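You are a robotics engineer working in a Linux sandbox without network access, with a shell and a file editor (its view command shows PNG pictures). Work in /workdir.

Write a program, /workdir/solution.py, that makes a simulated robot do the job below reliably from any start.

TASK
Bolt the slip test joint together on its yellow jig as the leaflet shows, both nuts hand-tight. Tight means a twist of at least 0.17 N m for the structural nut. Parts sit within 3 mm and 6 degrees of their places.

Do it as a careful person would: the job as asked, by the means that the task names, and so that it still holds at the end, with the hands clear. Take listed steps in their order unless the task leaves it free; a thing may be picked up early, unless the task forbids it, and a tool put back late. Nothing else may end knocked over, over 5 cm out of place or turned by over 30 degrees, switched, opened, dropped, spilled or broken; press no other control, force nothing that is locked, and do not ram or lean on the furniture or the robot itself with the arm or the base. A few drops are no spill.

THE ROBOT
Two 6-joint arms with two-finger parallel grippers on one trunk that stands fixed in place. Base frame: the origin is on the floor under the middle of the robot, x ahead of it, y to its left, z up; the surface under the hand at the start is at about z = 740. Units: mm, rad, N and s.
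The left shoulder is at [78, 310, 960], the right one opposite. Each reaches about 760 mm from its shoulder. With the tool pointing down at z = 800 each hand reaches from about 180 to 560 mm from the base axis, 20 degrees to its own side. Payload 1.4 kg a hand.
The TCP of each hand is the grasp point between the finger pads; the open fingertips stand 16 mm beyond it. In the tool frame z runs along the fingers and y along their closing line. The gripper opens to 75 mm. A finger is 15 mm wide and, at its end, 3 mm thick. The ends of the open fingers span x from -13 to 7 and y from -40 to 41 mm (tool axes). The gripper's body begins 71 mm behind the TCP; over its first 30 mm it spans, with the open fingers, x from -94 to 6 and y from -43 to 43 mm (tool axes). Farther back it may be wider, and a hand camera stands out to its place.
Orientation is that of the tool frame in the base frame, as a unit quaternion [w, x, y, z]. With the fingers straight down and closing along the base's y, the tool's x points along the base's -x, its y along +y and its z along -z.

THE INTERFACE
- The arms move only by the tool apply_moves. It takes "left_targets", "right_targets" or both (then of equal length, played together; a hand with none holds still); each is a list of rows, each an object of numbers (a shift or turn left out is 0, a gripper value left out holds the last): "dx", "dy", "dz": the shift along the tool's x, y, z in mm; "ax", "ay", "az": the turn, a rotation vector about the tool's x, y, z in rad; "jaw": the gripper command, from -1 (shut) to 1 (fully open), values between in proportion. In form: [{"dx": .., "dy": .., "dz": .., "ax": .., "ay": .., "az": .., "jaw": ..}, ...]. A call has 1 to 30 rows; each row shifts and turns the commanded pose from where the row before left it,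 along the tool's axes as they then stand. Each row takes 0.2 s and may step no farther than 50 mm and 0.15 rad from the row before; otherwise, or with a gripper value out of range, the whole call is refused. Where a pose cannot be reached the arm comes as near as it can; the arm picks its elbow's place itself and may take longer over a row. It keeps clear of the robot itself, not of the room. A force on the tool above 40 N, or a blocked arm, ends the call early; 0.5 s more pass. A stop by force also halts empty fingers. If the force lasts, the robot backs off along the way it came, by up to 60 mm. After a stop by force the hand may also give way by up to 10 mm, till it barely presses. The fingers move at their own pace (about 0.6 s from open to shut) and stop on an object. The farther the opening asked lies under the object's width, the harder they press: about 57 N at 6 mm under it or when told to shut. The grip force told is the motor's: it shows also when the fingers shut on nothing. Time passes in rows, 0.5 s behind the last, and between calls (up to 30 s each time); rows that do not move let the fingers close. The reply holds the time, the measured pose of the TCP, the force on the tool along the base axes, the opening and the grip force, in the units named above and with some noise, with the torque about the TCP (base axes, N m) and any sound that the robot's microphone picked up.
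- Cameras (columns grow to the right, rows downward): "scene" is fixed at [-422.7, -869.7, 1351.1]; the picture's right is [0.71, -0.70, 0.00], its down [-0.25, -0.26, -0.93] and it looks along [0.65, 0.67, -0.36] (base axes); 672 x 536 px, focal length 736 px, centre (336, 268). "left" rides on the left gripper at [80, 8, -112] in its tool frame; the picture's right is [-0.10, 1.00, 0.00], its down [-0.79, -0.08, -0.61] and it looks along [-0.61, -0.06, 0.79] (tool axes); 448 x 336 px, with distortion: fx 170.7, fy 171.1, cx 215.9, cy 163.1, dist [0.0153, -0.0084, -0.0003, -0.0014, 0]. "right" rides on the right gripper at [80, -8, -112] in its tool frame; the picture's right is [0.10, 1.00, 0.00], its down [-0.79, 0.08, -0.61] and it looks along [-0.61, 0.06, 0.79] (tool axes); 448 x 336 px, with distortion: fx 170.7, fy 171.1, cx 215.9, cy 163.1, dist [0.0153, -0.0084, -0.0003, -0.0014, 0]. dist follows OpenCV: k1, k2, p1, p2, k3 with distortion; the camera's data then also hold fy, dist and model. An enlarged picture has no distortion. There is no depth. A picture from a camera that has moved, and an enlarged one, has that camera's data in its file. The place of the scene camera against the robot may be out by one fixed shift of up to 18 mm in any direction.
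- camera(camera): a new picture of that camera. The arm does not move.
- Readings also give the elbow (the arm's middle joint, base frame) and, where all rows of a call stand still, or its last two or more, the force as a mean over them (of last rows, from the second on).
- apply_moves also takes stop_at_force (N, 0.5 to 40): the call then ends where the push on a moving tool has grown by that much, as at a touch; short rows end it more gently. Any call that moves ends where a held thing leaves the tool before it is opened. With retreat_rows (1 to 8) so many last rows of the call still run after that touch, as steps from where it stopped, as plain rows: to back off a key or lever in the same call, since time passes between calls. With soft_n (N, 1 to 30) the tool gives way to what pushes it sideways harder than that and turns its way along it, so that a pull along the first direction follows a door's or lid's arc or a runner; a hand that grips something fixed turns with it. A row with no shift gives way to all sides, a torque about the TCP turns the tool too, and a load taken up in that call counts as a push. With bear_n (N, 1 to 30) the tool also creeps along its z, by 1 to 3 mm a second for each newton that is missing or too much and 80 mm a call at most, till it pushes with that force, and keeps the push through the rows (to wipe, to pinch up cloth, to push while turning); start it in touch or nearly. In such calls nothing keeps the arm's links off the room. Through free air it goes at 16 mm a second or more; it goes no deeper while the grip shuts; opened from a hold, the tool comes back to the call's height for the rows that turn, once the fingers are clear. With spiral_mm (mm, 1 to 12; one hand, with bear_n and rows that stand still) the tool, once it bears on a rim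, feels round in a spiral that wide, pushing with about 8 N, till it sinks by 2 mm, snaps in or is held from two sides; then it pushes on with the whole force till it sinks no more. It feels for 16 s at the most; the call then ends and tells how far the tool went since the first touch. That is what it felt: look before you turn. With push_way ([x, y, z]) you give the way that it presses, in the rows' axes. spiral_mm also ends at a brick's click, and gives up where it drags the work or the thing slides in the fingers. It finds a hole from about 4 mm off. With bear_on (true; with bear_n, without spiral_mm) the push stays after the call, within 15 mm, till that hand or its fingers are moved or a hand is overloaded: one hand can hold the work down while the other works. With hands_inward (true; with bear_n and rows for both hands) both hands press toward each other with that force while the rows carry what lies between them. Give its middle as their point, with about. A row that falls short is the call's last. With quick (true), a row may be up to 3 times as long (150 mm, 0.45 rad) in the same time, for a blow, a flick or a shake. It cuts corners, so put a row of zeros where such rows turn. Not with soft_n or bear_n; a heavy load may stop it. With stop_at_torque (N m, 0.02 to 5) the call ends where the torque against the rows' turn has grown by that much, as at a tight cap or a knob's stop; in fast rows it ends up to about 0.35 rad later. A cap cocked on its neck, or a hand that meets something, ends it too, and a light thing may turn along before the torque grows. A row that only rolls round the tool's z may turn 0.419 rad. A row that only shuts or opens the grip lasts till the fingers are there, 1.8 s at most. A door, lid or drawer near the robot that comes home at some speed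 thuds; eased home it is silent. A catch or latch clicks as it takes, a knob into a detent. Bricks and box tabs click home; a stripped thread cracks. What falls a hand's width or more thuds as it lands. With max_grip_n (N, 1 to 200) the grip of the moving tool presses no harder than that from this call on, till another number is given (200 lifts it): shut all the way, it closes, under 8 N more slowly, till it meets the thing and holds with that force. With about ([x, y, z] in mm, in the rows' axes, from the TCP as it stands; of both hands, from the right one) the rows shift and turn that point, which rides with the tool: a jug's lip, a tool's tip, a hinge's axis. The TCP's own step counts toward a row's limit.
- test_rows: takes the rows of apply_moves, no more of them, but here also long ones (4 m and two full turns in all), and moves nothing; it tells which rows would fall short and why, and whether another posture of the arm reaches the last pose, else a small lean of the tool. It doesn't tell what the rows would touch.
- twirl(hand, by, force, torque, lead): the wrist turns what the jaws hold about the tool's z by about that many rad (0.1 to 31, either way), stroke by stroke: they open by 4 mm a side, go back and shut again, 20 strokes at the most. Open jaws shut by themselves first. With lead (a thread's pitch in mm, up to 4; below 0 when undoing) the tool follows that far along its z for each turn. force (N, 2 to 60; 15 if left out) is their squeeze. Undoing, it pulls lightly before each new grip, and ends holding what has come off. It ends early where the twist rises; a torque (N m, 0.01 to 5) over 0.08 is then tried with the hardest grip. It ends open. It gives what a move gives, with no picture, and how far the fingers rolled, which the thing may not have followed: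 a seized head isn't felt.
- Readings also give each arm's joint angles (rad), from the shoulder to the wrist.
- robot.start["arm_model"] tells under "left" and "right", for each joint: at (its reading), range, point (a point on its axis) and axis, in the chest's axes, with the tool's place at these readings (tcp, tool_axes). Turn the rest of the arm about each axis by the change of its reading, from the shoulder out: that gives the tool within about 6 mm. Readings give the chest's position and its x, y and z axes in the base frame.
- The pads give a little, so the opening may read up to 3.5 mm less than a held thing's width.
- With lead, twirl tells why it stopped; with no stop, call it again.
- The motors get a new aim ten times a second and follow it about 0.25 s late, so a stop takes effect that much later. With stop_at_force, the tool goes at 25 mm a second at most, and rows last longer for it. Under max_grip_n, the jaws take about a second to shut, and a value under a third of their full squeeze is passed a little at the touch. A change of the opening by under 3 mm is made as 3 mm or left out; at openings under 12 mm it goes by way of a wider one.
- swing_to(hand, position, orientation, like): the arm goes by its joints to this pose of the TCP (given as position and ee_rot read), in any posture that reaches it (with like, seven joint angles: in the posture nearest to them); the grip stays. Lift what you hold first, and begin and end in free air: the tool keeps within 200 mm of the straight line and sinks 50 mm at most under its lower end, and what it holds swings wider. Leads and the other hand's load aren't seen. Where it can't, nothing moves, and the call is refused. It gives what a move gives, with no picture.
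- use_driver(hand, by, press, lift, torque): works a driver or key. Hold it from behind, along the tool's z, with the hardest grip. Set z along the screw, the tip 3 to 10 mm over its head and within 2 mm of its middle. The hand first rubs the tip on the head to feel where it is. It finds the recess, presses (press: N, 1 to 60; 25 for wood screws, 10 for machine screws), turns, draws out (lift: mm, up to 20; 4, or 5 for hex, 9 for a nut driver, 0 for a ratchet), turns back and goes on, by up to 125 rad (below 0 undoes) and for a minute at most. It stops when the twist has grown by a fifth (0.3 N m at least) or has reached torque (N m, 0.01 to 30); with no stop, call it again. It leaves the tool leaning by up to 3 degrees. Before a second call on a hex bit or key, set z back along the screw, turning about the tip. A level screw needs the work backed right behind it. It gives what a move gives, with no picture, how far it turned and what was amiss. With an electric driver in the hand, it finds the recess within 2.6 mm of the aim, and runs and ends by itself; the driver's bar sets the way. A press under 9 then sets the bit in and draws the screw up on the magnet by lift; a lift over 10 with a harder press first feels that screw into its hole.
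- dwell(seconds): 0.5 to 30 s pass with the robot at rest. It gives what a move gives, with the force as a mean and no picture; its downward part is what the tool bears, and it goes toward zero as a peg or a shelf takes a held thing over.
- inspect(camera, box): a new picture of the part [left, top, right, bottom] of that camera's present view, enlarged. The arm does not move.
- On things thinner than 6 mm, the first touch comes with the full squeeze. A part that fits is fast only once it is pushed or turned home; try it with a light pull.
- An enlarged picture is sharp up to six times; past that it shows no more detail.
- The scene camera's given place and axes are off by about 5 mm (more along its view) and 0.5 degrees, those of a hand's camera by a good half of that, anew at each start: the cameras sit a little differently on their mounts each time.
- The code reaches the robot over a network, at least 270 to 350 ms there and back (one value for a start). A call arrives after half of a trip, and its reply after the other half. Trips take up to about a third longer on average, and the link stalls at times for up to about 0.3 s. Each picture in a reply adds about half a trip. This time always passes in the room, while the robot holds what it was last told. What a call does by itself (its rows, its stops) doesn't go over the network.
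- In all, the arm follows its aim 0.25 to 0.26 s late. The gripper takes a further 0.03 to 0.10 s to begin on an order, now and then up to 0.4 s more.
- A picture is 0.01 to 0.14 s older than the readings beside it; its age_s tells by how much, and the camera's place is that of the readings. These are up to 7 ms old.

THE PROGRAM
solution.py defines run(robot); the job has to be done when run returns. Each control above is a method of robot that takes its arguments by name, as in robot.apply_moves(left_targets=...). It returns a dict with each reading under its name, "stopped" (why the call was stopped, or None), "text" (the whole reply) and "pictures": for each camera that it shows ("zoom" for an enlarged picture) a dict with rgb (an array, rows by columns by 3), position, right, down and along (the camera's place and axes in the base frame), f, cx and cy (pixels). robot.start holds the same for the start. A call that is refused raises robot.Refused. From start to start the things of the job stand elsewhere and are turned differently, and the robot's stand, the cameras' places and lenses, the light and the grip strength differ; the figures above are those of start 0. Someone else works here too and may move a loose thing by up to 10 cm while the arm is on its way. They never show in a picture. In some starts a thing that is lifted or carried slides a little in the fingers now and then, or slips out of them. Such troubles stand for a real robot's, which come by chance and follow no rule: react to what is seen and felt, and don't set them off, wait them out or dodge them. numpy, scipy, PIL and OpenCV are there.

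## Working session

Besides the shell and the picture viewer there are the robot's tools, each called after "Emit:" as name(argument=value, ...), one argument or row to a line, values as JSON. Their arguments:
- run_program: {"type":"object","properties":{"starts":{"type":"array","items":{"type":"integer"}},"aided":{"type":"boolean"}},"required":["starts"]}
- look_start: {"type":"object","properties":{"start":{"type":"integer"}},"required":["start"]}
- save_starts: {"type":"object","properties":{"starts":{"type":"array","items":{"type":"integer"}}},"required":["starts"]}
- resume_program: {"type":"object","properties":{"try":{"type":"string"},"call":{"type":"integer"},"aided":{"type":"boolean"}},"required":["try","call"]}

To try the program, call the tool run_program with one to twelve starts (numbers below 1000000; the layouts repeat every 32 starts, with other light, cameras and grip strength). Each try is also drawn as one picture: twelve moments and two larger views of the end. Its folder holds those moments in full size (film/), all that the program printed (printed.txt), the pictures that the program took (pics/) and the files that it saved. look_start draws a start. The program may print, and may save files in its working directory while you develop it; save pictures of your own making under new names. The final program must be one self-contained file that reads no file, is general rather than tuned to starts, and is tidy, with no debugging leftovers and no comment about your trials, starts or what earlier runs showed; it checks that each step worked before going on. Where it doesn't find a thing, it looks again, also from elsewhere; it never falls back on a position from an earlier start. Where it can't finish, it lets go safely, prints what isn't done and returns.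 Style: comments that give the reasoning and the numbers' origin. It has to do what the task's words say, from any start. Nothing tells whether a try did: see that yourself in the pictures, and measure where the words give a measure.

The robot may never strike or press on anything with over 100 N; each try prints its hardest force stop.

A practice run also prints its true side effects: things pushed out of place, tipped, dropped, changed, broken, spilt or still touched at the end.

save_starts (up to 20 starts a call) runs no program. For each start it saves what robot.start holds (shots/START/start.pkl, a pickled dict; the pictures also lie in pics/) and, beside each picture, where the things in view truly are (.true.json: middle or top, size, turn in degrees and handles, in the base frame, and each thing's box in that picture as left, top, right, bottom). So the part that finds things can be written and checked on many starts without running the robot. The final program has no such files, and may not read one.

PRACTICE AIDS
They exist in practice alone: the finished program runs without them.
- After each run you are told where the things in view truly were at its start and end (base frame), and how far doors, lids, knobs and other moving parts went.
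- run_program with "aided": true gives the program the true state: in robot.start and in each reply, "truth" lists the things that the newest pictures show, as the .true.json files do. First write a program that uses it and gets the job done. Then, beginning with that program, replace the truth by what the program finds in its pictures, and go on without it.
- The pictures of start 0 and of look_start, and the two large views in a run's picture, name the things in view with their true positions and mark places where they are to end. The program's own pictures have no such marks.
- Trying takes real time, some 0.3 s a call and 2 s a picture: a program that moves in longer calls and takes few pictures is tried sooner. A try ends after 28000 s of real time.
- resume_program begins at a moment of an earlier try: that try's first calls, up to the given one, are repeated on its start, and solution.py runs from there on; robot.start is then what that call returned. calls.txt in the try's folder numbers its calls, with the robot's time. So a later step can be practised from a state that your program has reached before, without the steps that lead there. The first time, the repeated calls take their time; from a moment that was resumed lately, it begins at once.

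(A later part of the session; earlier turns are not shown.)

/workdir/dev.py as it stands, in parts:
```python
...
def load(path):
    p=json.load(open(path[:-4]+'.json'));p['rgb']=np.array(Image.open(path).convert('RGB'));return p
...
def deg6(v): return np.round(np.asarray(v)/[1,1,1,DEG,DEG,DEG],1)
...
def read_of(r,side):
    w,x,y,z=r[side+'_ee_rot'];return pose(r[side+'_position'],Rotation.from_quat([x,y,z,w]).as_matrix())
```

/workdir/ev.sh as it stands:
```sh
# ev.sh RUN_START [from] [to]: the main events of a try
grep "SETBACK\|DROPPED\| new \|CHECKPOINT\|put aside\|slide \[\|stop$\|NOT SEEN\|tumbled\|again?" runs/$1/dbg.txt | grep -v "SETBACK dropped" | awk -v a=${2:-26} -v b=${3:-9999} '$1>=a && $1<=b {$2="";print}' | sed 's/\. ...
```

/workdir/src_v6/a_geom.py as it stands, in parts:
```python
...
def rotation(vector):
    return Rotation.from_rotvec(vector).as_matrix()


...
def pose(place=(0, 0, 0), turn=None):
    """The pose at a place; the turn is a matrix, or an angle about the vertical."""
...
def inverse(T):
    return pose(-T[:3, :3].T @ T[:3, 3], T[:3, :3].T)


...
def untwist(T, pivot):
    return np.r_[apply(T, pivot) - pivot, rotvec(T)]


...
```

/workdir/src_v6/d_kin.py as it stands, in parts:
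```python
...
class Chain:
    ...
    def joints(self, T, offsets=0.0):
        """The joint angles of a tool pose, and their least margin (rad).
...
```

Emit:
run_program(
  starts=[299,301,302,306,307,309,314,316],
  aided=true,
)

```text
start 299: the program ran to its end; ended at 1276 s after 665 calls; force stops 0; side effects: none; picture: runs/019_start299/film.png
truly, at the start (base frame, mm): cover plate middle [429.0, 292.0, 761.0], turned -96.0 degrees; cover plate middle [508.0, 284.0, 761.0], turned -96.0 degrees; pull plate middle [588.0, 276.0, 763.0], turned 84.0 degrees; pull plate middle [667.0, 267.0, 763.0], turned -96.0 degrees; structural bolt middle [659.0, -67.0, 768.0], turned 10.0 degrees; hardened washer middle [477.0, -189.0, 760.0], turned -87.0 degrees; hardened washer middle [547.0, -185.0, 760.0], turned -87.0 degrees; structural bolt middle [409.0, -305.0, 768.0], turned 163.0 degrees; hardened washer middle [480.0, -259.0, 760.0], turned -87.0 degrees; hardened washer middle [550.0, -255.0, 760.0], turned -87.0 degrees; structural nut middle [504.0, -328.0, 754.0], turned -87.0 degrees; structural nut middle [579.0, -312.0, 754.0], turned -46.0 degrees; yellow duster middle [503.0, 535.0, 756.0], its own corners [[500.0, 508.0, 740.0], [565.0, 472.0, 757.0], [562.0, 596.0, 711.0], [425.0, 555.0, 741.0]], 24% lying open; blue t-shirt middle [611.0, -484.0, 790.0], its own corners (two of the hem, then the upper outer ends) [[653.0, -388.0, 746.0], [635.0, -418.0, 745.0], [571.0, -387.0, 774.0], [585.0, -389.0, 748.0]], the middle of its top edge [590.0, -540.0, 825.0], 12% lying open; laundry tub middle [605.0, -488.0, 780.0], turned -90.0 degrees; bolt board middle [570.0, -254.0, 750.0], turned -87.0 degrees
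truly, at the end (base frame, mm): cover plate middle [551.0, 1.0, 789.0], turned 90.0 degrees; cover plate middle [551.0, 0.0, 773.0], turned 90.0 degrees; pull plate middle [550.0, 63.0, 781.0], turned 90.0 degrees; pull plate middle [550.0, -62.0, 781.0], turned -90.0 degrees; structural bolt middle [550.0, -30.0, 784.0], turned -35.0 degrees; hardened washer middle [550.0, 30.0, 794.0], turned -109.0 degrees; structural bolt middle [550.0, 30.0, 784.0], turned 146.0 degrees; hardened washer middle [550.0, -30.0, 794.0], turned -41.0 degrees; structural nut middle [550.0, -30.0, 803.0], turned -62.0 degrees; structural nut middle [550.0, 30.0, 803.0], turned 12.0 degrees; yellow duster middle [503.0, 535.0, 756.0], its own corners [[500.0, 508.0, 740.0], [565.0, 472.0, 757.0], [562.0, 596.0, 711.0], [425.0, 555.0, 741.0]], 24% lying open; blue t-shirt middle [611.0, -484.0, 790.0], its own corners (two of the hem, then the upper outer ends) [[653.0, -388.0, 746.0], [635.0, -418.0, 745.0], [571.0, -387.0, 774.0], [585.0, -389.0, 748.0]], the middle of its top edge [590.0, -540.0, 825.0], 12% lying open; laundry tub middle [605.0, -488.0, 780.0], turned -90.0 degrees; plate board middle [548.0, 280.0, 749.0], turned -96.0 degrees; bolt board middle [570.0, -254.0, 750.0], turned -87.0 degrees

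start 301: the program ran to its end; ended at 1410 s after 733 calls; force stops 0; side effects: none; picture: runs/019_start301/film.png
truly, at the start (base frame, mm): cover plate middle [426.0, 242.0, 761.0], turned -90.0 degrees; cover plate middle [506.0, 243.0, 761.0], turned -90.0 degrees; pull plate middle [586.0, 244.0, 763.0], turned 90.0 degrees; pull plate middle [666.0, 244.0, 763.0], turned -90.0 degrees; structural bolt middle [376.0, -303.0, 768.0], turned 156.0 degrees; hardened washer middle [480.0, -182.0, 760.0], turned -92.0 degrees; hardened washer middle [550.0, -184.0, 760.0], turned -92.0 degrees; structural bolt middle [629.0, -309.0, 776.0], turned 91.0 degrees; hardened washer middle [478.0, -252.0, 760.0], turned -92.0 degrees; hardened washer middle [548.0, -254.0, 760.0], turned -92.0 degrees; structural nut middle [514.0, -311.0, 754.0], turned -20.0 degrees; structural nut middle [562.0, -319.0, 754.0], turned 18.0 degrees; plate board middle [546.0, 243.0, 749.0], turned -90.0 degrees; slip joint jig middle [550.0, 0.0, 762.0], turned -90.0 degrees; blue t-shirt middle [611.0, -484.0, 790.0], its own corners (two of the hem, then the upper outer ends) [[653.0, -388.0, 746.0], [635.0, -418.0, 745.0], [571.0, -387.0, 774.0], [585.0, -389.0, 748.0]], the middle of its top edge [590.0, -540.0, 825.0], 12% lying open; laundry tub middle [605.0, -488.0, 780.0], turned -90.0 degrees
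truly, at the end (base frame, mm): cover plate middle [550.0, 0.0, 773.0], turned -90.0 degrees; cover plate middle [549.0, 0.0, 789.0], turned -90.0 degrees; pull plate middle [549.0, 63.0, 781.0], turned 90.0 degrees; pull plate middle [550.0, -61.0, 781.0], turned -90.0 degrees; structural bolt middle [550.0, -30.0, 784.0], turned -95.0 degrees; hardened washer middle [550.0, 30.0, 794.0], turned -38.0 degrees; structural bolt middle [550.0, 30.0, 784.0], turned 145.0 degrees; hardened washer middle [550.0, -30.0, 794.0], turned -21.0 degrees; structural nut middle [550.0, -30.0, 803.0], turned -4.0 degrees; structural nut middle [550.0, 30.0, 803.0], turned 72.0 degrees; yellow duster middle [503.0, 535.0, 756.0], its own corners [[500.0, 508.0, 740.0], [565.0, 472.0, 757.0], [562.0, 596.0, 711.0], [425.0, 555.0, 741.0]], 24% lying open; blue t-shirt middle [611.0, -484.0, 790.0], its own corners (two of the hem, then the upper outer ends) [[653.0, -388.0, 746.0], [635.0, -418.0, 745.0], [571.0, -387.0, 774.0], [585.0, -389.0, 748.0]], the middle of its top edge [590.0, -540.0, 825.0], 12% lying open; laundry tub middle [605.0, -488.0, 780.0], turned -90.0 degrees; plate board middle [546.0, 243.0, 749.0], turned -90.0 degrees; bolt board middle [568.0, -255.0, 750.0], turned -92.0 degrees

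start 302: the program ran to its end; ended at 1351 s after 689 calls; force stops 0; side effects: none; picture: runs/019_start302/film.png
truly, at the start (base frame, mm): cover plate middle [430.0, 269.0, 761.0], turned -91.0 degrees; cover plate middle [510.0, 267.0, 761.0], turned -91.0 degrees; pull plate middle [590.0, 266.0, 763.0], turned 89.0 degrees; pull plate middle [670.0, 264.0, 763.0], turned -91.0 degrees; structural bolt middle [658.0, -91.0, 768.0], turned 103.0 degrees; hardened washer middle [470.0, -185.0, 760.0], turned -90.0 degrees; hardened washer middle [540.0, -185.0, 760.0], turned -90.0 degrees; structural bolt middle [403.0, -347.0, 768.0], turned -98.0 degrees; hardened washer middle [470.0, -255.0, 760.0], turned -90.0 degrees; hardened washer middle [540.0, -255.0, 760.0], turned -90.0 degrees; structural nut middle [490.0, -325.0, 754.0], turned -90.0 degrees; structural nut middle [544.0, -313.0, 754.0], turned 1.0 degrees; yellow duster middle [503.0, 535.0, 756.0], its own corners [[500.0, 508.0, 740.0], [565.0, 472.0, 757.0], [562.0, 596.0, 711.0], [425.0, 555.0, 741.0]], 24% lying open; blue t-shirt middle [611.0, -484.0, 790.0], its own corners (two of the hem, then the upper outer ends) [[653.0, -388.0, 746.0], [635.0, -418.0, 745.0], [571.0, -387.0, 774.0], [585.0, -389.0, 748.0]], the middle of its top edge [590.0, -540.0, 825.0], 12% lying open; laundry tub middle [605.0, -488.0, 780.0], turned -90.0 degrees; bolt board middle [560.0, -255.0, 750.0], turned -90.0 degrees
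truly, at the end (base frame, mm): cover plate middle [550.0, 0.0, 773.0], turned -90.0 degrees; cover plate middle [550.0, 1.0, 789.0], turned -90.0 degrees; pull plate middle [550.0, 63.0, 781.0], turned 89.0 degrees; pull plate middle [549.0, -62.0, 781.0], turned -90.0 degrees; structural bolt middle [550.0, -30.0, 784.0], turned 86.0 degrees; hardened washer middle [549.0, 30.0, 794.0], turned -29.0 degrees; structural bolt middle [550.0, 30.0, 784.0], turned -94.0 degrees; hardened washer middle [549.0, -29.0, 794.0], turned -23.0 degrees; structural nut middle [550.0, -30.0, 803.0], turned -7.0 degrees; structural nut middle [550.0, 30.0, 803.0], turned 75.0 degrees; yellow duster middle [503.0, 535.0, 756.0], its own corners [[500.0, 508.0, 740.0], [565.0, 472.0, 757.0], [562.0, 596.0, 711.0], [425.0, 555.0, 741.0]], 24% lying open; blue t-shirt middle [611.0, -484.0, 790.0], its own corners (two of the hem, then the upper outer ends) [[653.0, -388.0, 746.0], [635.0, -418.0, 745.0], [571.0, -387.0, 774.0], [585.0, -389.0, 748.0]], the middle of its top edge [590.0, -540.0, 825.0], 12% lying open; laundry tub middle [605.0, -488.0, 780.0], turned -90.0 degrees; plate board middle [550.0, 267.0, 749.0], turned -91.0 degrees; bolt board middle [560.0, -255.0, 750.0], turned -90.0 degrees

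start 306: the program ran to its end; ended at 1325 s after 655 calls; force stops 0; side effects: none; picture: runs/019_start306/film.png
truly, at the start (base frame, mm): cover plate middle [431.0, 273.0, 761.0], turned -94.0 degrees; cover plate middle [511.0, 268.0, 761.0], turned -94.0 degrees; pull plate middle [591.0, 262.0, 763.0], turned 86.0 degrees; pull plate middle [670.0, 257.0, 763.0], turned -94.0 degrees; structural bolt middle [665.0, -92.0, 768.0], turned -40.0 degrees; hardened washer middle [470.0, -185.0, 760.0], turned -90.0 degrees; hardened washer middle [540.0, -185.0, 760.0], turned -90.0 degrees; structural bolt middle [373.0, -283.0, 768.0], turned 127.0 degrees; hardened washer middle [470.0, -255.0, 760.0], turned -90.0 degrees; hardened washer middle [540.0, -255.0, 760.0], turned -90.0 degrees; structural nut middle [528.0, -311.0, 754.0], turned -77.0 degrees; structural nut middle [580.0, -325.0, 754.0], turned -90.0 degrees; yellow duster middle [503.0, 535.0, 756.0], its own corners [[500.0, 508.0, 740.0], [565.0, 472.0, 757.0], [562.0, 596.0, 711.0], [425.0, 555.0, 741.0]], 24% lying open; slip joint jig middle [550.0, 0.0, 762.0], turned -90.0 degrees; bolt board middle [560.0, -255.0, 750.0], turned -90.0 degrees; plate board middle [551.0, 265.0, 749.0], turned -94.0 degrees
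truly, at the end (base frame, mm): cover plate middle [550.0, 1.0, 789.0], turned 89.0 degrees; cover plate middle [550.0, 1.0, 773.0], turned 89.0 degrees; pull plate middle [550.0, 62.0, 781.0], turned 90.0 degrees; pull plate middle [550.0, -61.0, 781.0], turned -90.0 degrees; structural bolt middle [550.0, -30.0, 784.0], turned -35.0 degrees; hardened washer middle [550.0, 30.0, 794.0], turned -39.0 degrees; structural bolt middle [550.0, 30.0, 784.0], turned 86.0 degrees; hardened washer middle [550.0, -30.0, 794.0], turned -22.0 degrees; structural nut middle [550.0, -30.0, 803.0], turned -64.0 degrees; structural nut middle [550.0, 30.0, 803.0], turned -62.0 degrees; yellow duster middle [503.0, 535.0, 756.0], its own corners [[500.0, 508.0, 740.0], [565.0, 472.0, 757.0], [562.0, 596.0, 711.0], [425.0, 555.0, 741.0]], 24% lying open; blue t-shirt middle [611.0, -484.0, 790.0], its own corners (two of the hem, then the upper outer ends) [[653.0, -388.0, 746.0], [635.0, -418.0, 745.0], [571.0, -387.0, 774.0], [585.0, -389.0, 748.0]], the middle of its top edge [590.0, -540.0, 825.0], 12% lying open; laundry tub middle [605.0, -488.0, 780.0], turned -90.0 degrees; plate board middle [551.0, 265.0, 749.0], turned -94.0 degrees; bolt board middle [560.0, -255.0, 750.0], turned -90.0 degrees

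start 307: the program ran to its end; ended at 1456 s after 707 calls; force stops 0; side effects: none; picture: runs/019_start307/film.png
truly, at the start (base frame, mm): cover plate middle [431.0, 266.0, 761.0], turned -93.0 degrees; cover plate middle [511.0, 261.0, 761.0], turned -93.0 degrees; pull plate middle [591.0, 256.0, 763.0], turned 87.0 degrees; pull plate middle [671.0, 251.0, 763.0], turned -93.0 degrees; structural bolt middle [638.0, -93.0, 768.0], turned -169.0 degrees; hardened washer middle [470.0, -184.0, 760.0], turned -90.0 degrees; hardened washer middle [540.0, -184.0, 760.0], turned -90.0 degrees; structural bolt middle [660.0, -270.0, 776.0], turned -105.0 degrees; hardened washer middle [469.0, -254.0, 760.0], turned -90.0 degrees; hardened washer middle [539.0, -254.0, 760.0], turned -90.0 degrees; structural nut middle [514.0, -330.0, 754.0], turned -56.0 degrees; structural nut middle [566.0, -326.0, 754.0], turned 135.0 degrees; plate board middle [551.0, 259.0, 749.0], turned -93.0 degrees; slip joint jig middle [550.0, 0.0, 762.0], turned -90.0 degrees; blue t-shirt middle [611.0, -484.0, 790.0], its own corners (two of the hem, then the upper outer ends) [[653.0, -388.0, 746.0], [635.0, -418.0, 745.0], [571.0, -387.0, 774.0], [585.0, -389.0, 748.0]], the middle of its top edge [590.0, -540.0, 825.0], 12% lying open; laundry tub middle [605.0, -488.0, 780.0], turned -90.0 degrees
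truly, at the end (base frame, mm): cover plate middle [550.0, -1.0, 773.0], turned -91.0 degrees; cover plate middle [551.0, 0.0, 789.0], turned -90.0 degrees; pull plate middle [550.0, 63.0, 781.0], turned 90.0 degrees; pull plate middle [550.0, -62.0, 781.0], turned -90.0 degrees; structural bolt middle [550.0, -30.0, 784.0], turned -155.0 degrees; hardened washer middle [550.0, 30.0, 794.0], turned -36.0 degrees; structural bolt middle [550.0, 30.0, 784.0], turned -94.0 degrees; hardened washer middle [550.0, -30.0, 794.0], turned -22.0 degrees; structural nut middle [550.0, -30.0, 803.0], turned -5.0 degrees; structural nut middle [550.0, 30.0, 803.0], turned -165.0 degrees; yellow duster middle [503.0, 535.0, 756.0], its own corners [[500.0, 508.0, 740.0], [565.0, 472.0, 757.0], [562.0, 596.0, 711.0], [425.0, 555.0, 741.0]], 24% lying open; blue t-shirt middle [611.0, -484.0, 790.0], its own corners (two of the hem, then the upper outer ends) [[653.0, -388.0, 746.0], [635.0, -418.0, 745.0], [571.0, -387.0, 774.0], [585.0, -389.0, 748.0]], the middle of its top edge [590.0, -540.0, 825.0], 12% lying open; laundry tub middle [605.0, -488.0, 780.0], turned -90.0 degrees; plate board middle [551.0, 259.0, 749.0], turned -93.0 degrees; bolt board middle [559.0, -254.0, 750.0], turned -90.0 degrees

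start 309: the program ran to its end; ended at 1346 s after 642 calls; force stops 0; side effects: none; picture: runs/019_start309/film.png
truly, at the start (base frame, mm): cover plate middle [438.0, 283.0, 761.0], turned -89.0 degrees; cover plate middle [518.0, 284.0, 761.0], turned -89.0 degrees; pull plate middle [598.0, 286.0, 763.0], turned 91.0 degrees; pull plate middle [678.0, 287.0, 763.0], turned -89.0 degrees; structural bolt middle [638.0, -82.0, 768.0], turned 148.0 degrees; hardened washer middle [470.0, -135.0, 760.0], turned -90.0 degrees; hardened washer middle [540.0, -135.0, 760.0], turned -90.0 degrees; structural bolt middle [365.0, -165.0, 768.0], turned 56.0 degrees; hardened washer middle [470.0, -205.0, 760.0], turned -90.0 degrees; hardened washer middle [540.0, -205.0, 760.0], turned -90.0 degrees; structural nut middle [490.0, -275.0, 754.0], turned -90.0 degrees; structural nut middle [580.0, -275.0, 754.0], turned -90.0 degrees; yellow duster middle [503.0, 585.0, 756.0], its own corners [[500.0, 558.0, 740.0], [565.0, 522.0, 757.0], [562.0, 646.0, 711.0], [425.0, 605.0, 741.0]], 24% lying open; blue t-shirt middle [611.0, -434.0, 790.0], its own corners (two of the hem, then the upper outer ends) [[653.0, -338.0, 746.0], [635.0, -368.0, 745.0], [571.0, -337.0, 774.0], [585.0, -339.0, 748.0]], the middle of its top edge [590.0, -490.0, 825.0], 12% lying open; laundry tub middle [605.0, -438.0, 780.0], turned -90.0 degrees; bolt board middle [560.0, -205.0, 750.0], turned -90.0 degrees
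truly, at the end (base frame, mm): cover plate middle [550.0, 50.0, 789.0], turned -90.0 degrees; cover plate middle [550.0, 50.0, 773.0], turned -91.0 degrees; pull plate middle [550.0, 112.0, 781.0], turned 90.0 degrees; pull plate middle [550.0, -11.0, 781.0], turned -90.0 degrees; structural bolt middle [550.0, 20.0, 784.0], turned 146.0 degrees; hardened washer middle [550.0, 80.0, 794.0], turned -87.0 degrees; structural bolt middle [550.0, 80.0, 784.0], turned 86.0 degrees; hardened washer middle [550.0, 20.0, 794.0], turned -130.0 degrees; structural nut middle [550.0, 20.0, 803.0], turned -59.0 degrees; structural nut middle [550.0, 80.0, 803.0], turned -44.0 degrees; yellow duster middle [503.0, 585.0, 756.0], its own corners [[500.0, 558.0, 740.0], [565.0, 522.0, 757.0], [562.0, 646.0, 711.0], [425.0, 605.0, 741.0]], 24% lying open; blue t-shirt middle [611.0, -434.0, 790.0], its own corners (two of the hem, then the upper outer ends) [[653.0, -338.0, 746.0], [635.0, -368.0, 745.0], [571.0, -337.0, 774.0], [585.0, -339.0, 748.0]], the middle of its top edge [590.0, -490.0, 825.0], 12% lying open; plate board middle [558.0, 285.0, 749.0], turned -89.0 degrees; laundry tub middle [605.0, -438.0, 780.0], turned -90.0 degrees

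start 314: the program ran to its end; ended at 1337 s after 652 calls; force stops 0; side effects: none; picture: runs/019_start314/film.png
truly, at the start (base frame, mm): cover plate middle [432.0, 268.0, 761.0], turned -87.0 degrees; cover plate middle [511.0, 273.0, 761.0], turned -87.0 degrees; pull plate middle [591.0, 278.0, 763.0], turned 93.0 degrees; pull plate middle [671.0, 282.0, 763.0], turned -87.0 degrees; structural bolt middle [625.0, -342.0, 776.0], turned -36.0 degrees; hardened washer middle [470.0, -185.0, 760.0], turned -90.0 degrees; hardened washer middle [540.0, -185.0, 760.0], turned -90.0 degrees; structural bolt middle [702.0, -267.0, 768.0], turned -79.0 degrees; hardened washer middle [470.0, -255.0, 760.0], turned -90.0 degrees; hardened washer middle [540.0, -255.0, 760.0], turned -90.0 degrees; structural nut middle [490.0, -325.0, 754.0], turned -90.0 degrees; structural nut middle [580.0, -325.0, 754.0], turned -90.0 degrees; plate board middle [551.0, 275.0, 749.0], turned -87.0 degrees; slip joint jig middle [550.0, 0.0, 762.0], turned -90.0 degrees; blue t-shirt middle [611.0, -484.0, 790.0], its own corners (two of the hem, then the upper outer ends) [[653.0, -388.0, 746.0], [635.0, -418.0, 745.0], [571.0, -387.0, 774.0], [585.0, -389.0, 748.0]], the middle of its top edge [590.0, -540.0, 825.0], 12% lying open; laundry tub middle [605.0, -488.0, 780.0], turned -90.0 degrees
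truly, at the end (base frame, mm): cover plate middle [550.0, 1.0, 789.0], turned -90.0 degrees; cover plate middle [550.0, 1.0, 773.0], turned -91.0 degrees; pull plate middle [550.0, 63.0, 781.0], turned 90.0 degrees; pull plate middle [550.0, -61.0, 781.0], turned -90.0 degrees; structural bolt middle [550.0, 30.0, 784.0], turned 26.0 degrees; hardened washer middle [550.0, 30.0, 794.0], turned -39.0 degrees; structural bolt middle [550.0, -30.0, 784.0], turned -35.0 degrees; hardened washer middle [550.0, -30.0, 794.0], turned -23.0 degrees; structural nut middle [550.0, -30.0, 803.0], turned -63.0 degrees; structural nut middle [550.0, 30.0, 803.0], turned -48.0 degrees; yellow duster middle [503.0, 535.0, 756.0], its own corners [[500.0, 508.0, 740.0], [565.0, 472.0, 757.0], [562.0, 596.0, 711.0], [425.0, 555.0, 741.0]], 24% lying open; blue t-shirt middle [611.0, -484.0, 790.0], its own corners (two of the hem, then the upper outer ends) [[653.0, -388.0, 746.0], [635.0, -418.0, 745.0], [571.0, -387.0, 774.0], [585.0, -389.0, 748.0]], the middle of its top edge [590.0, -540.0, 825.0], 12% lying open; laundry tub middle [605.0, -488.0, 780.0], turned -90.0 degrees; plate board middle [551.0, 275.0, 749.0], turned -87.0 degrees; bolt board middle [560.0, -255.0, 750.0], turned -90.0 degrees

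start 316: the program ran to its end; ended at 1393 s after 666 calls; force stops 0; side effects: none; picture: runs/019_start316/film.png
truly, at the start (base frame, mm): cover plate middle [432.0, 312.0, 761.0], turned -93.0 degrees; cover plate middle [511.0, 308.0, 761.0], turned -93.0 degrees; pull plate middle [591.0, 304.0, 763.0], turned 87.0 degrees; pull plate middle [671.0, 300.0, 763.0], turned -93.0 degrees; structural bolt middle [677.0, 121.0, 768.0], turned -24.0 degrees; hardened washer middle [469.0, -122.0, 760.0], turned -91.0 degrees; hardened washer middle [539.0, -123.0, 760.0], turned -91.0 degrees; structural bolt middle [661.0, -276.0, 776.0], turned 153.0 degrees; hardened washer middle [468.0, -192.0, 760.0], turned -91.0 degrees; hardened washer middle [538.0, -193.0, 760.0], turned -91.0 degrees; structural nut middle [486.0, -262.0, 754.0], turned -91.0 degrees; structural nut middle [534.0, -270.0, 754.0], turned 54.0 degrees; yellow duster middle [503.0, 585.0, 756.0], its own corners [[500.0, 558.0, 740.0], [565.0, 522.0, 757.0], [562.0, 646.0, 711.0], [425.0, 605.0, 741.0]], 24% lying open; blue t-shirt middle [611.0, -434.0, 790.0], its own corners (two of the hem, then the upper outer ends) [[653.0, -338.0, 746.0], [635.0, -368.0, 745.0], [571.0, -337.0, 774.0], [585.0, -339.0, 748.0]], the middle of its top edge [590.0, -490.0, 825.0], 12% lying open; laundry tub middle [605.0, -438.0, 780.0], turned -90.0 degrees; bolt board middle [558.0, -194.0, 750.0], turned -91.0 degrees
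truly, at the end (base frame, mm): cover plate middle [550.0, 49.0, 789.0], turned 90.0 degrees; cover plate middle [550.0, 50.0, 773.0], turned 90.0 degrees; pull plate middle [550.0, 112.0, 781.0], turned 90.0 degrees; pull plate middle [550.0, -11.0, 781.0], turned -90.0 degrees; structural bolt middle [550.0, 20.0, 784.0], turned -35.0 degrees; hardened washer middle [550.0, 80.0, 794.0], turned -71.0 degrees; structural bolt middle [550.0, 80.0, 784.0], turned -155.0 degrees; hardened washer middle [550.0, 20.0, 794.0], turned -130.0 degrees; structural nut middle [550.0, 20.0, 803.0], turned -64.0 degrees; structural nut middle [550.0, 80.0, 803.0], turned 101.0 degrees; yellow duster middle [503.0, 585.0, 756.0], its own corners [[500.0, 558.0, 740.0], [565.0, 522.0, 757.0], [562.0, 646.0, 711.0], [425.0, 605.0, 741.0]], 24% lying open; plate board middle [551.0, 306.0, 749.0], turned -93.0 degrees; blue t-shirt middle [611.0, -434.0, 790.0], its own corners (two of the hem, then the upper outer ends) [[653.0, -338.0, 746.0], [635.0, -368.0, 745.0], [571.0, -337.0, 774.0], [585.0, -339.0, 748.0]], the middle of its top edge [590.0, -490.0, 825.0], 12% lying open; laundry tub middle [605.0, -438.0, 780.0], turned -90.0 degrees
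```

```bash
cd /workdir; for s in 299 301 302 306 307 309 314 316; do echo "== $s"; grep PROBE runs/019_start$s/dbg.txt | cut -d' ' -f4- | sed 's#/2[23]\.[0-9]##g' | cut -c1-260; done
```

```text
== 299
30 0.2:0.33 0.8:0.42 1.5:0.41 2.8:0.45 3.3:0.62 3.5:0.24 2.9:0.08 2.3:-0.31 1.8:-0.44 0.8:-0.56 -0.1:-0.37 -0.9:-0.32 -2.3:-0.53 -3.3:-0.36 -5.3:-0.55 -7.5:-0.45
-30 0.4:0.61 2.5:0.82 5.2:1.05
== 301
30 0.0:0.35 0.5:0.50 1.2:0.58 1.9:0.69 3.2:0.69
-30 0.6:0.59 2.9:0.79 5.5:1.19
== 302
30 0.2:0.35 0.5:0.49 1.2:0.54 2.2:0.59 3.2:0.65 3.3:0.16 3.2:0.03 2.9:-0.10 2.4:-0.23 2.0:-0.48 1.0:-0.49 0.2:-0.46 -0.7:-0.51 -1.8:-0.56 -3.8:-0.35 -5.7:-0.31
-30 1.1:0.50 3.2:0.69 5.8:0.88 8.2:0.87 11.3:0.97 14.1:1.14/24.1
== 306
30 0.2:0.38 1.0:0.50 1.3:0.49 2.5:0.57 3.4:0.58
-30 0.8:0.45 3.5:0.55 6.3:0.95
== 307
30 0.3:0.43 0.9:0.40 2.1:0.51 3.1:0.55 4.2:0.58 4.2:0.05 4.0:-0.07 3.6:-0.38 3.2:-0.44 2.2:-0.42 1.1:-0.51 -0.1:-0.34 -1.0:-0.33 -2.0:-0.41 -4.1:-0.26 -6.1:-0.24
-30 1.5:0.76 4.2:0.60 6.7:0.95 9.5:0.54 12.0:0.65 14.8:1.17
== 309
30 0.2:0.19 0.5:0.40 0.9:0.55 1.6:0.56 2.5:0.56
-30 1.1:0.87
== 314
30 0.3:0.33 1.1:0.44 1.8:0.43 2.7:0.57 3.5:0.42 3.5:0.20 3.0:-0.08 2.6:-0.19 2.0:-0.51 1.3:-0.38 0.1:-0.71 -1.3:-0.64 -2.2:-0.32 -2.9:-0.29 -5.2:-0.33 -7.7:-0.29
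-30 0.5:0.66 2.7:0.77 5.4:0.84 7.9:1.13
== 316
30 0.1:0.29 0.4:0.48 0.7:0.57 1.2:0.66 2.1:0.63
-30 1.4:0.40 3.5:1.01
```

```bash
cd /workdir; for s in 299 301 302 306 307 309 314 316; do echo -n "$s: "; bash ev.sh 019_start$s 30 | sed 's/[0-9]*  CK [0-9]*;//g' | cut -c1-500; done; for s in 299 307; do grep "tighten\|turned" runs/019_start$s/dbg.txt | awk '/tighten/{printf "%d:%s ", $4,$6} /turned/{if($5=="True")print "T"; else printf "| "}'; done
```

```text
299: 178  slide [669, 262, 762] cost 0.61 -6/45 125;
301: 175  slide [668, 244, 762] cost 0.79 0/47 85;185  take pull plate [599, 243, 762] left cost 7.43 ht -68/44 skew [21, 0.0] stop;201  ! left hand out of reach, approached as far as the arm can;203  put aside 2.05;209  ! left hand out of reach, approached as far as the arm can;211  put aside 2.03;217  ! left hand out of reach, approached as far as the arm can;219  put aside 1.98;
302: 77  HELD NOT SEEN;182  slide [670, 267, 762] cost 0.95 -1/51 85;192  take pull plate [598, 268, 762] left cost 8.77 ht -70/44 skew [21, 0.0] stop;243  take cover plate [508, 271, 760] left cost 6.62 ht -91/19 skew [0, 0.0] stop;
306: 176  slide [670, 258, 762] cost 0.75 -3/47 125;186  take pull plate [552, 265, 762] left cost 4.76 ht -86/20 skew [7, 0.0] stop;
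307: 127  tumbled;177  slide [672, 255, 763] cost 0.98 -3/50 85;187  take pull plate [598, 260, 762] left cost 8.79 ht -72/47 skew [21, 0.0] stop;232  take cover plate [511, 265, 760] left cost 6.68 ht -86/19 skew [7, 0.0] stop;
309: 134  ! stopped in row 7 (left hand): the held thing left the tool; the commanded pose is n;139  new cover plate q 0.86 [516, 296, 761] 9.0 0.03;193  slide [676, 288, 762] cost 0.77 0/48 125;
314: 175  slide [670, 280, 762] cost 0.63 3/44 125;
316: 179  slide [670, 301, 762] cost 0.75 -2/44 125;
| | | | | | | | | | | | | | | | 3:0.08 9:0.15 17:0.13 27:0.09 37:0.1 47:0.1 57:0.09 67:0.1 77:0.1 87:0.14 96:0.13 105:0.13 114:0.19 120:0.14 | 3:0.01 9:0.09 19:0.09 29:0.11 39:0.09 49:0.12 58:0.1 68:0.09 78:0.18 86:0.17 95:0.21 102:0.34 107:0.39 110:0.52 112:0.39 116:0.47 118:0.63 T
3:0.86 T
| | | | | | | | | | | | | | | | | | | | | 3:0.16 9:0.13 18:0.15 27:0.13 36:0.15 45:0.11 54:0.15 63:0.08 74:0.14 83:0.11 92:0.16 101:0.23 108:0.12 117:0.19 120:0.19 | 3:0.14 9:0.16 17:0.17 25:0.16 34:0.26 40:0.3 46:0.44 48:0.35 52:0.45 55:0.51 57:0.43 59:0.71 T
3:0.93 T
| | | | | | | | | | | | | | | | | | | | | | 3:0.08 9:0.11 18:0.14 27:0.18 36:0.13 45:0.19 53:0.15 60:0.16 | 3:0.1 9:0.1 18:0.12 28:0.15 37:0.15 46:0.13 55:0.16 60:0.15 | 3:0.14 9:0.05 19:0.14 29:0.16 37:0.23 44:0.18 52:0.18 60:0.28 | 3:0.3 8:0.57 T
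3:0.58 T
| | | | | | | | | | | | | | | | | 3:0.09 9:0.1 18:0.14 27:0.14 36:0.16 45:0.13 54:0.18 62:0.2 70:0.19 75:0.23 | 3:0.14 9:0.12 18:0.06 29:0.17 37:0.14 46:0.19 54:0.11 64:0.14 73:0.15 81:0.1 91:0.1 101:0.4 104:0.56 T
3:0.54 5:0.51 7:0.52 9:0.6 T
```

```bash
cd /workdir; grep -v "measure\|identify" runs/019_start301/dbg.txt | awk '$1>=185 && $1<=245' | cut -c1-175; python - <<'EOF'
from dev import *
log=pickle.load(open('runs/019_start301/rec.pkl','rb'))
for i in (198,201,209,217):
    r=log[i][2];print(i,[(k[:20],r[k][:200]) for k in r if 'out of reach' in k],r.get('left_joint angles'))
EOF
```

```text
185  352.0 take pull plate [599.12, 243.9, 762.76] left cost 7.43 ht -68/44 skew [21.0, 0.0] stop
185  352.0  travel left [587.42, 273.09, 832.67] [0, 0, 0, 0, 0, 0]
190  364.0   at 16.0 miss [1.3, -1.0, -1.4, 0.1, 0.1, -0.1] lead [0.6, -0.7, -0.7, -0.2, 0.0, -0.1] F [-7.7, -0.1, 2.0]
192  366.7   at 0.0 miss [-1.0, 0.6, 0.6, 0.1, 0.2, 0.0] lead [1.5, -1.1, -1.8, -0.1, 0.1, -0.2] F [-11.9, -1.0, 2.9]
193  369.9   shut 49.6 [-2.3, 1.2, 0.9, 0.4, 0.2, 0.4]
195  372.5    held q 0.78 n 408 [-1.4, 0.1, 2.2, 0.0, 0.5, -0.1] slide 0.3 *
195  372.5    held q 0.79 n 407 [-1.5, 0.1, 2.5, 0.1, 0.4, -0.2] slide 3 
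195  372.5  travel left [400.73, 32.63, 817.17] [29, 0, 0, 0, 0, 0]
199  380.8    held q 0.79 n 408 [-0.9, -0.1, 1.4, 0.2, 0.0, -0.2] slide 0.3 *
199  380.8    held q 0.79 n 408 [-1.0, -0.1, 1.5, 0.2, 0.0, -0.2] slide 3 
199  380.8   at 10.0 miss [1.5, -1.2, -0.8, -0.8, -0.5, -0.1] lead [4.7, -4.7, 6.1, -1.4, -1.1, -0.3] F [-4.0, 2.1, -0.4]
201  385.9   HALTED left hand out of reach, approached as far as the arm can [-0.1, -0.7, 0.3] [-0.02, 0.01, 0.01]
201  385.9 SETBACK left hand out of reach, approached as far as the arm can
203  390.3 put aside 2.05
203  390.3  travel left [400.26, 33.47, 817.47] [0, 0, 0, 0, 0, 0]
207  397.1    held q 0.8 n 416 [1.8, -0.1, 2.6, 0.1, -0.5, -0.4] slide 0.3 *
207  397.1    held q 0.8 n 416 [1.8, -0.1, 2.6, 0.1, -0.5, -0.4] slide 3 
207  397.1   at 10.0 miss [2.7, -0.8, 0.4, 1.2, -0.3, 0.3] lead [-2.3, 0.3, 3.7, -2.7, -1.4, -0.8] F [-2.8, 2.8, -2.7]
209  402.2   HALTED left hand out of reach, approached as far as the arm can [0.6, 0.2, 0.8] [-0.02, 0.0, -0.01]
209  402.2 SETBACK left hand out of reach, approached as far as the arm can
211  406.7 put aside 2.03
211  406.7  travel left [400.18, 33.31, 820.62] [0, 0, 0, 0, 0, 0]
215  412.8    held q 0.81 n 426 [0.6, -0.1, 1.0, -0.0, -1.1, 0.1] slide 0.3 *
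215  412.8   at 10.0 miss [2.7, 0.6, -1.9, 1.7, -0.0, 0.5] lead [-3.5, 3.0, -0.2, -2.6, -1.2, -0.7] F [-0.7, 0.7, -1.4]
217  417.7   HALTED left hand out of reach, approached as far as the arm can [0.5, -0.2, 0.5] [-0.01, -0.02, 0.0]
217  417.7 SETBACK left hand out of reach, approached as far as the arm can
219  422.2 put aside 1.98
219  422.2  travel left [400.27, 32.73, 821.84] [0, 0, 0, 0, 0, 0]
223  428.4    held q 0.82 n 430 [0.5, -0.0, 0.5, -0.2, -0.7, 0.2] slide 0.3 *
223  428.4   at 10.0 miss [2.5, 0.7, -4.5, 1.3, 0.3, 0.3] lead [-4.9, 3.1, -0.5, -2.3, -1.1, -1.0] F [-7.0, 4.1, -1.5]
227  435.6 take pull plate [399.98, 5.13, 746.72] right cost 1.39 ht 89/39 skew [0.0, 0.0] 
227  435.6  travel left [270.0, 450.0, 1000.0] [0, 0, 0, 0, 100, 100]
228  443.9  travel right [400.07, -23.42, 817.2] [0, 0, 0, 0, 0, 100]
233  454.4   at 16.0 miss [-0.7, 1.4, -0.2, -0.1, 0.0, -0.6] lead [0.4, 0.1, -0.2, 0.4, -0.2, 0.3] F [-2.8, -3.0, 2.4]
235  456.9   at 0.0 miss [0.4, 0.3, -1.2, -0.4, 0.0, -0.3] lead [-0.2, 1.1, -0.0, 0.3, -0.2, -0.1] F [0.1, -2.5, 6.4]
236  460.1   shut 49.6 [0.1, 0.0, -1.7, -0.4, -0.1, -0.1]
238  462.9    held q 0.75 n 431 [-0.7, -0.1, 0.4, 0.1, 0.1, -0.1] slide 0.3 *
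238  462.9    held q 0.75 n 431 [-0.7, -0.0, 0.4, 0.1, 0.1, -0.1] slide 3 
238  462.9 offer pull plate -62 cost 0.63 ht 89/40 margin 0.65
238  462.9  travel right [490.59, -68.32, 857.93] [0, 0, 0, 0, 0, 0]
243  470.1    held q 0.68 n 382 [-0.6, 0.1, 0.8, 0.1, -0.0, 0.0] slide 0.3 *
243  470.1    held q 0.68 n 382 [-0.6, 0.1, 0.9, 0.0, -0.0, 0.1] slide 3 
245  472.3    held q 0.86 n 404 [-0.4, -0.0, 0.6, -0.1, 0.1, 0.0] slide 0.3 *
245  472.3   at 53.3 miss [1.3, 1.0, 1.6, 0.6, -0.8, -0.1] lead [1.9, 5.4, 5.4, 2.0, -0.6, 0.8] F [8.1, 2.0, -3.6]
198 [] [0.539, 0.7, 0.0, 1.901, 0.093, 0.915, -0.834]
201 [('left hand out of rea', "row 1 (row 1: the arm can't take that pose from this posture; short by 0.0 mm and 0.052 rad)")] [0.536, 0.728, 0.0, 1.916, 0.035, 0.916, -0.827]
209 [('left hand out of rea', "row 1 (row 1: the arm can't take that pose from this posture; short by 0.0 mm and 0.07 rad)")] [0.539, 0.719, 0.0, 1.915, 0.065, 0.927, -0.84]
217 [('left hand out of rea', "row 1 (row 1: the arm can't take that pose from this posture; short by 0.0 mm and 0.052 rad)")] [0.543, 0.719, 0.0, 1.902, 0.086, 0.937, -0.836]
```

```bash
cd /workdir; cat > t72.py <<'EOF'
from dev import *
import pickle,sys
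log=pickle.load(open('runs/019_start301/rec.pkl','rb'))
ch=Chain(log[0][2],'left')
aim=read_of(log[0][2],'left')
for i in range(1,228):
    name,kw,r=log[i]
    if 'left_targets' not in kw: continue
    for row in kw['left_targets']:
        aim=aim@pose([row[k] for k in('dx','dy','dz')],rotation([row[k] for k in('ax','ay','az')]))
    T=read_of(r,'left')
    if i>=196: print(i,len(kw['left_targets']),kw['left_targets'][0].get('jaw'),'aim',aim[:3,3],ch.joints(aim)[0],'read',T[:3,3],ch.joints(T)[0],deg6(untwist(aim@inverse(T),T[:3,3]))[3:],r['left_gripper_width'],r['left_gripper_force'])
    if r['stopped'] or any('out of reach' in k for k in r): aim=T
print(log[201][2]['text'][-600:])
EOF
python t72.py
```

```text
196 14 None aim [402.7   31.8  820.91] [ 0.48  0.54  1.92  0.24  0.87 -0.9 ] read [397.5  37.8 814.6] [ 0.48  0.54  1.93  0.27  0.89 -0.91] [-1.6 -1.2 -0.3] 49.6 53.0
198 8 None aim [403.15   3.23 772.52] [ 0.54  0.7   1.9   0.05  0.89 -0.83] read [398.   10.  766.9] [ 0.54  0.7   1.9   0.09  0.91 -0.84] [-2.1 -1.4 -0.3] 49.6 52.9
200 5 None aim [404.98   3.67 760.63] [ 0.53  0.73  1.91 -0.    0.89 -0.83] read [399.3  11.1 755.3] [ 0.53  0.73  1.92  0.03  0.92 -0.83] [-2.5 -1.4 -0.8] 49.6 53.2
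201 1 0.696 aim [404.98   3.67 760.63] [ 0.53  0.73  1.91 -0.    0.89 -0.83] read [399.1  11.1 755.2] [ 0.54  0.73  1.92  0.03  0.92 -0.83] [-2.5 -1.4 -0.8] 63.7 0.0
202 1 -1.0 aim [399.1  11.1 755.2] [ 0.54  0.73  1.92  0.03  0.92 -0.83] read [398.9  11.1 755.2] [ 0.53  0.73  1.92  0.03  0.91 -0.83] [ 0.1 -0.1  0. ] 49.3 52.8
203 8 None aim [404.19  29.63 820.83] [ 0.48  0.54  1.93  0.22  0.87 -0.89] read [406.5  29.  816.5] [ 0.49  0.57  1.88  0.27  0.91 -0.87] [-2.7 -1.3 -0.9] 49.3 53.6
204 1 None aim [398.67  33.3  821.65] [ 0.47  0.52  1.96  0.2   0.85 -0.91] read [402.   32.3 818.3] [ 0.48  0.55  1.9   0.27  0.89 -0.89] [-2.8 -1.5 -0.8] 49.3 53.5
206 8 None aim [395.92   9.59 770.91] [ 0.53  0.67  1.97 -0.    0.87 -0.84] read [396.8   9.7 769.1] [ 0.53  0.69  1.92  0.06  0.89 -0.84] [-2.  -1.5 -0.3] 49.3 52.4
208 5 None aim [397.87   9.06 760.02] [ 0.53  0.71  1.96 -0.02  0.89 -0.84] read [398.7   8.5 759.4] [ 0.54  0.72  1.91  0.05  0.91 -0.84] [-2.  -1.4 -0.3] 49.3 52.8
209 1 0.688 aim [397.87   9.06 760.02] [ 0.53  0.71  1.96 -0.02  0.89 -0.84] read [396.1  12.7 756.3] [ 0.54  0.72  1.92  0.06  0.93 -0.84] [-3.3 -2.  -0.8] 63.4 0.0
210 1 -1.0 aim [396.1  12.7 756.3] [ 0.54  0.72  1.92  0.06  0.93 -0.84] read [396.2  12.8 756.2] [ 0.54  0.72  1.92  0.06  0.93 -0.84] [0. 0. 0.] 49.3 53.3
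211 8 None aim [396.07  37.71 818.2 ] [ 0.47  0.52  1.97  0.22  0.87 -0.91] read [400.3  33.8 818.4] [ 0.49  0.54  1.9   0.28  0.91 -0.89] [-2.4 -1.1 -0.8] 49.3 53.1
212 1 None aim [395.51  37.7  821.03] [ 0.47  0.51  1.98  0.21  0.85 -0.92] read [399.2  34.5 821.5] [ 0.48  0.53  1.92  0.28  0.9  -0.9 ] [-2.6 -1.1 -0.7] 49.3 52.6
214 8 None aim [394.97  12.65 770.38] [ 0.53  0.67  1.97  0.01  0.88 -0.85] read [396.9   8.4 772.7] [ 0.54  0.68  1.91  0.08  0.9  -0.84] [-2.  -1.2 -0.2] 49.3 52.6
216 5 None aim [396.91  13.11 757.37] [ 0.53  0.71  1.96 -0.    0.91 -0.85] read [398.4   8.9 759.9] [ 0.54  0.72  1.9   0.07  0.93 -0.84] [-1.7 -1.5 -0.4] 49.3 52.9
217 1 0.688 aim [396.91  13.11 757.37] [ 0.53  0.71  1.96 -0.    0.91 -0.85] read [396.3  12.6 757. ] [ 0.54  0.72  1.9   0.08  0.94 -0.84] [-2.7 -2.  -0.7] 63.4 0.1
218 1 -1.0 aim [396.3  12.6 757. ] [ 0.54  0.72  1.9   0.08  0.94 -0.84] read [396.4  12.7 757. ] [ 0.54  0.72  1.9   0.08  0.94 -0.84] [0. 0. 0.] 49.3 52.2
219 8 None aim [394.97  40.9  814.88] [ 0.47  0.52  1.97  0.23  0.88 -0.91] read [399.9  37.2 815. ] [ 0.49  0.55  1.9   0.29  0.92 -0.89] [-2.4 -1.  -0.8] 49.3 52.7
220 1 None aim [393.88  37.3  821.28] [ 0.48  0.51  1.97  0.23  0.87 -0.92] read [399.2  34.5 821.6] [ 0.49  0.53  1.9   0.29  0.91 -0.9 ] [-2.3 -1.2 -1.1] 49.3 52.7
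222 8 None aim [393.57  12.51 771.8 ] [ 0.53  0.66  1.96  0.04  0.9  -0.86] read [396.6   8.6 776.1] [ 0.55  0.67  1.9   0.12  0.92 -0.84] [-1.8 -1.3 -0.7] 49.3 53.3
224 5 None aim [395.39  13.02 756.86] [ 0.54  0.71  1.94  0.03  0.91 -0.86] read [397.9   9.4 761.1] [ 0.55  0.72  1.89  0.1   0.94 -0.84] [-1.7 -1.2 -0.6] 49.3 53.2
225 1 0.688 aim [395.39  13.02 756.86] [ 0.54  0.71  1.94  0.03  0.91 -0.86] read [401.8   6.1 763.7] [ 0.55  0.72  1.88  0.09  0.93 -0.84] [-0.8 -0.5 -0.5] 63.4 0.1
226 8 None aim [398.92  35.31 819.67] [ 0.48  0.52  1.95  0.23  0.88 -0.92] read [407.8  25.3 826.6] [ 0.49  0.54  1.88  0.26  0.89 -0.9 ] [-0.1  0.2 -0.2] 63.4 0.1
w 1 (row 1: the arm can't take that pose from this posture; short by 0.0 mm and 0.052 rad)
right_position: [271.5, -452.2, 1003.6]
right_ee_rot: [0.011, 0.01, 1.0, 0.011]
right_contact_force: [0.3, -0.8, -0.4]
right_mean force: [0.12, -0.01, 0.03]
right_torque: [0.05, -0.03, 0.01]
right_gripper_width: 74.6
right_gripper_force: 0.0
right_joint angles: [-0.557, 0.094, 0.0, 1.628, 1.412, 1.541, -0.538]
right_elbow: [98.1, -323.8, 1222.8]
left joints allow a turn about the tool's z of: [1.222, -2.967]
chest position: [0.1, 0.0, 960.1]
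chest axes: [[1.0, 0.0, 0.0], [0.0, 1.0, 0.0], [0.0, 0.0, 1.0]]
```

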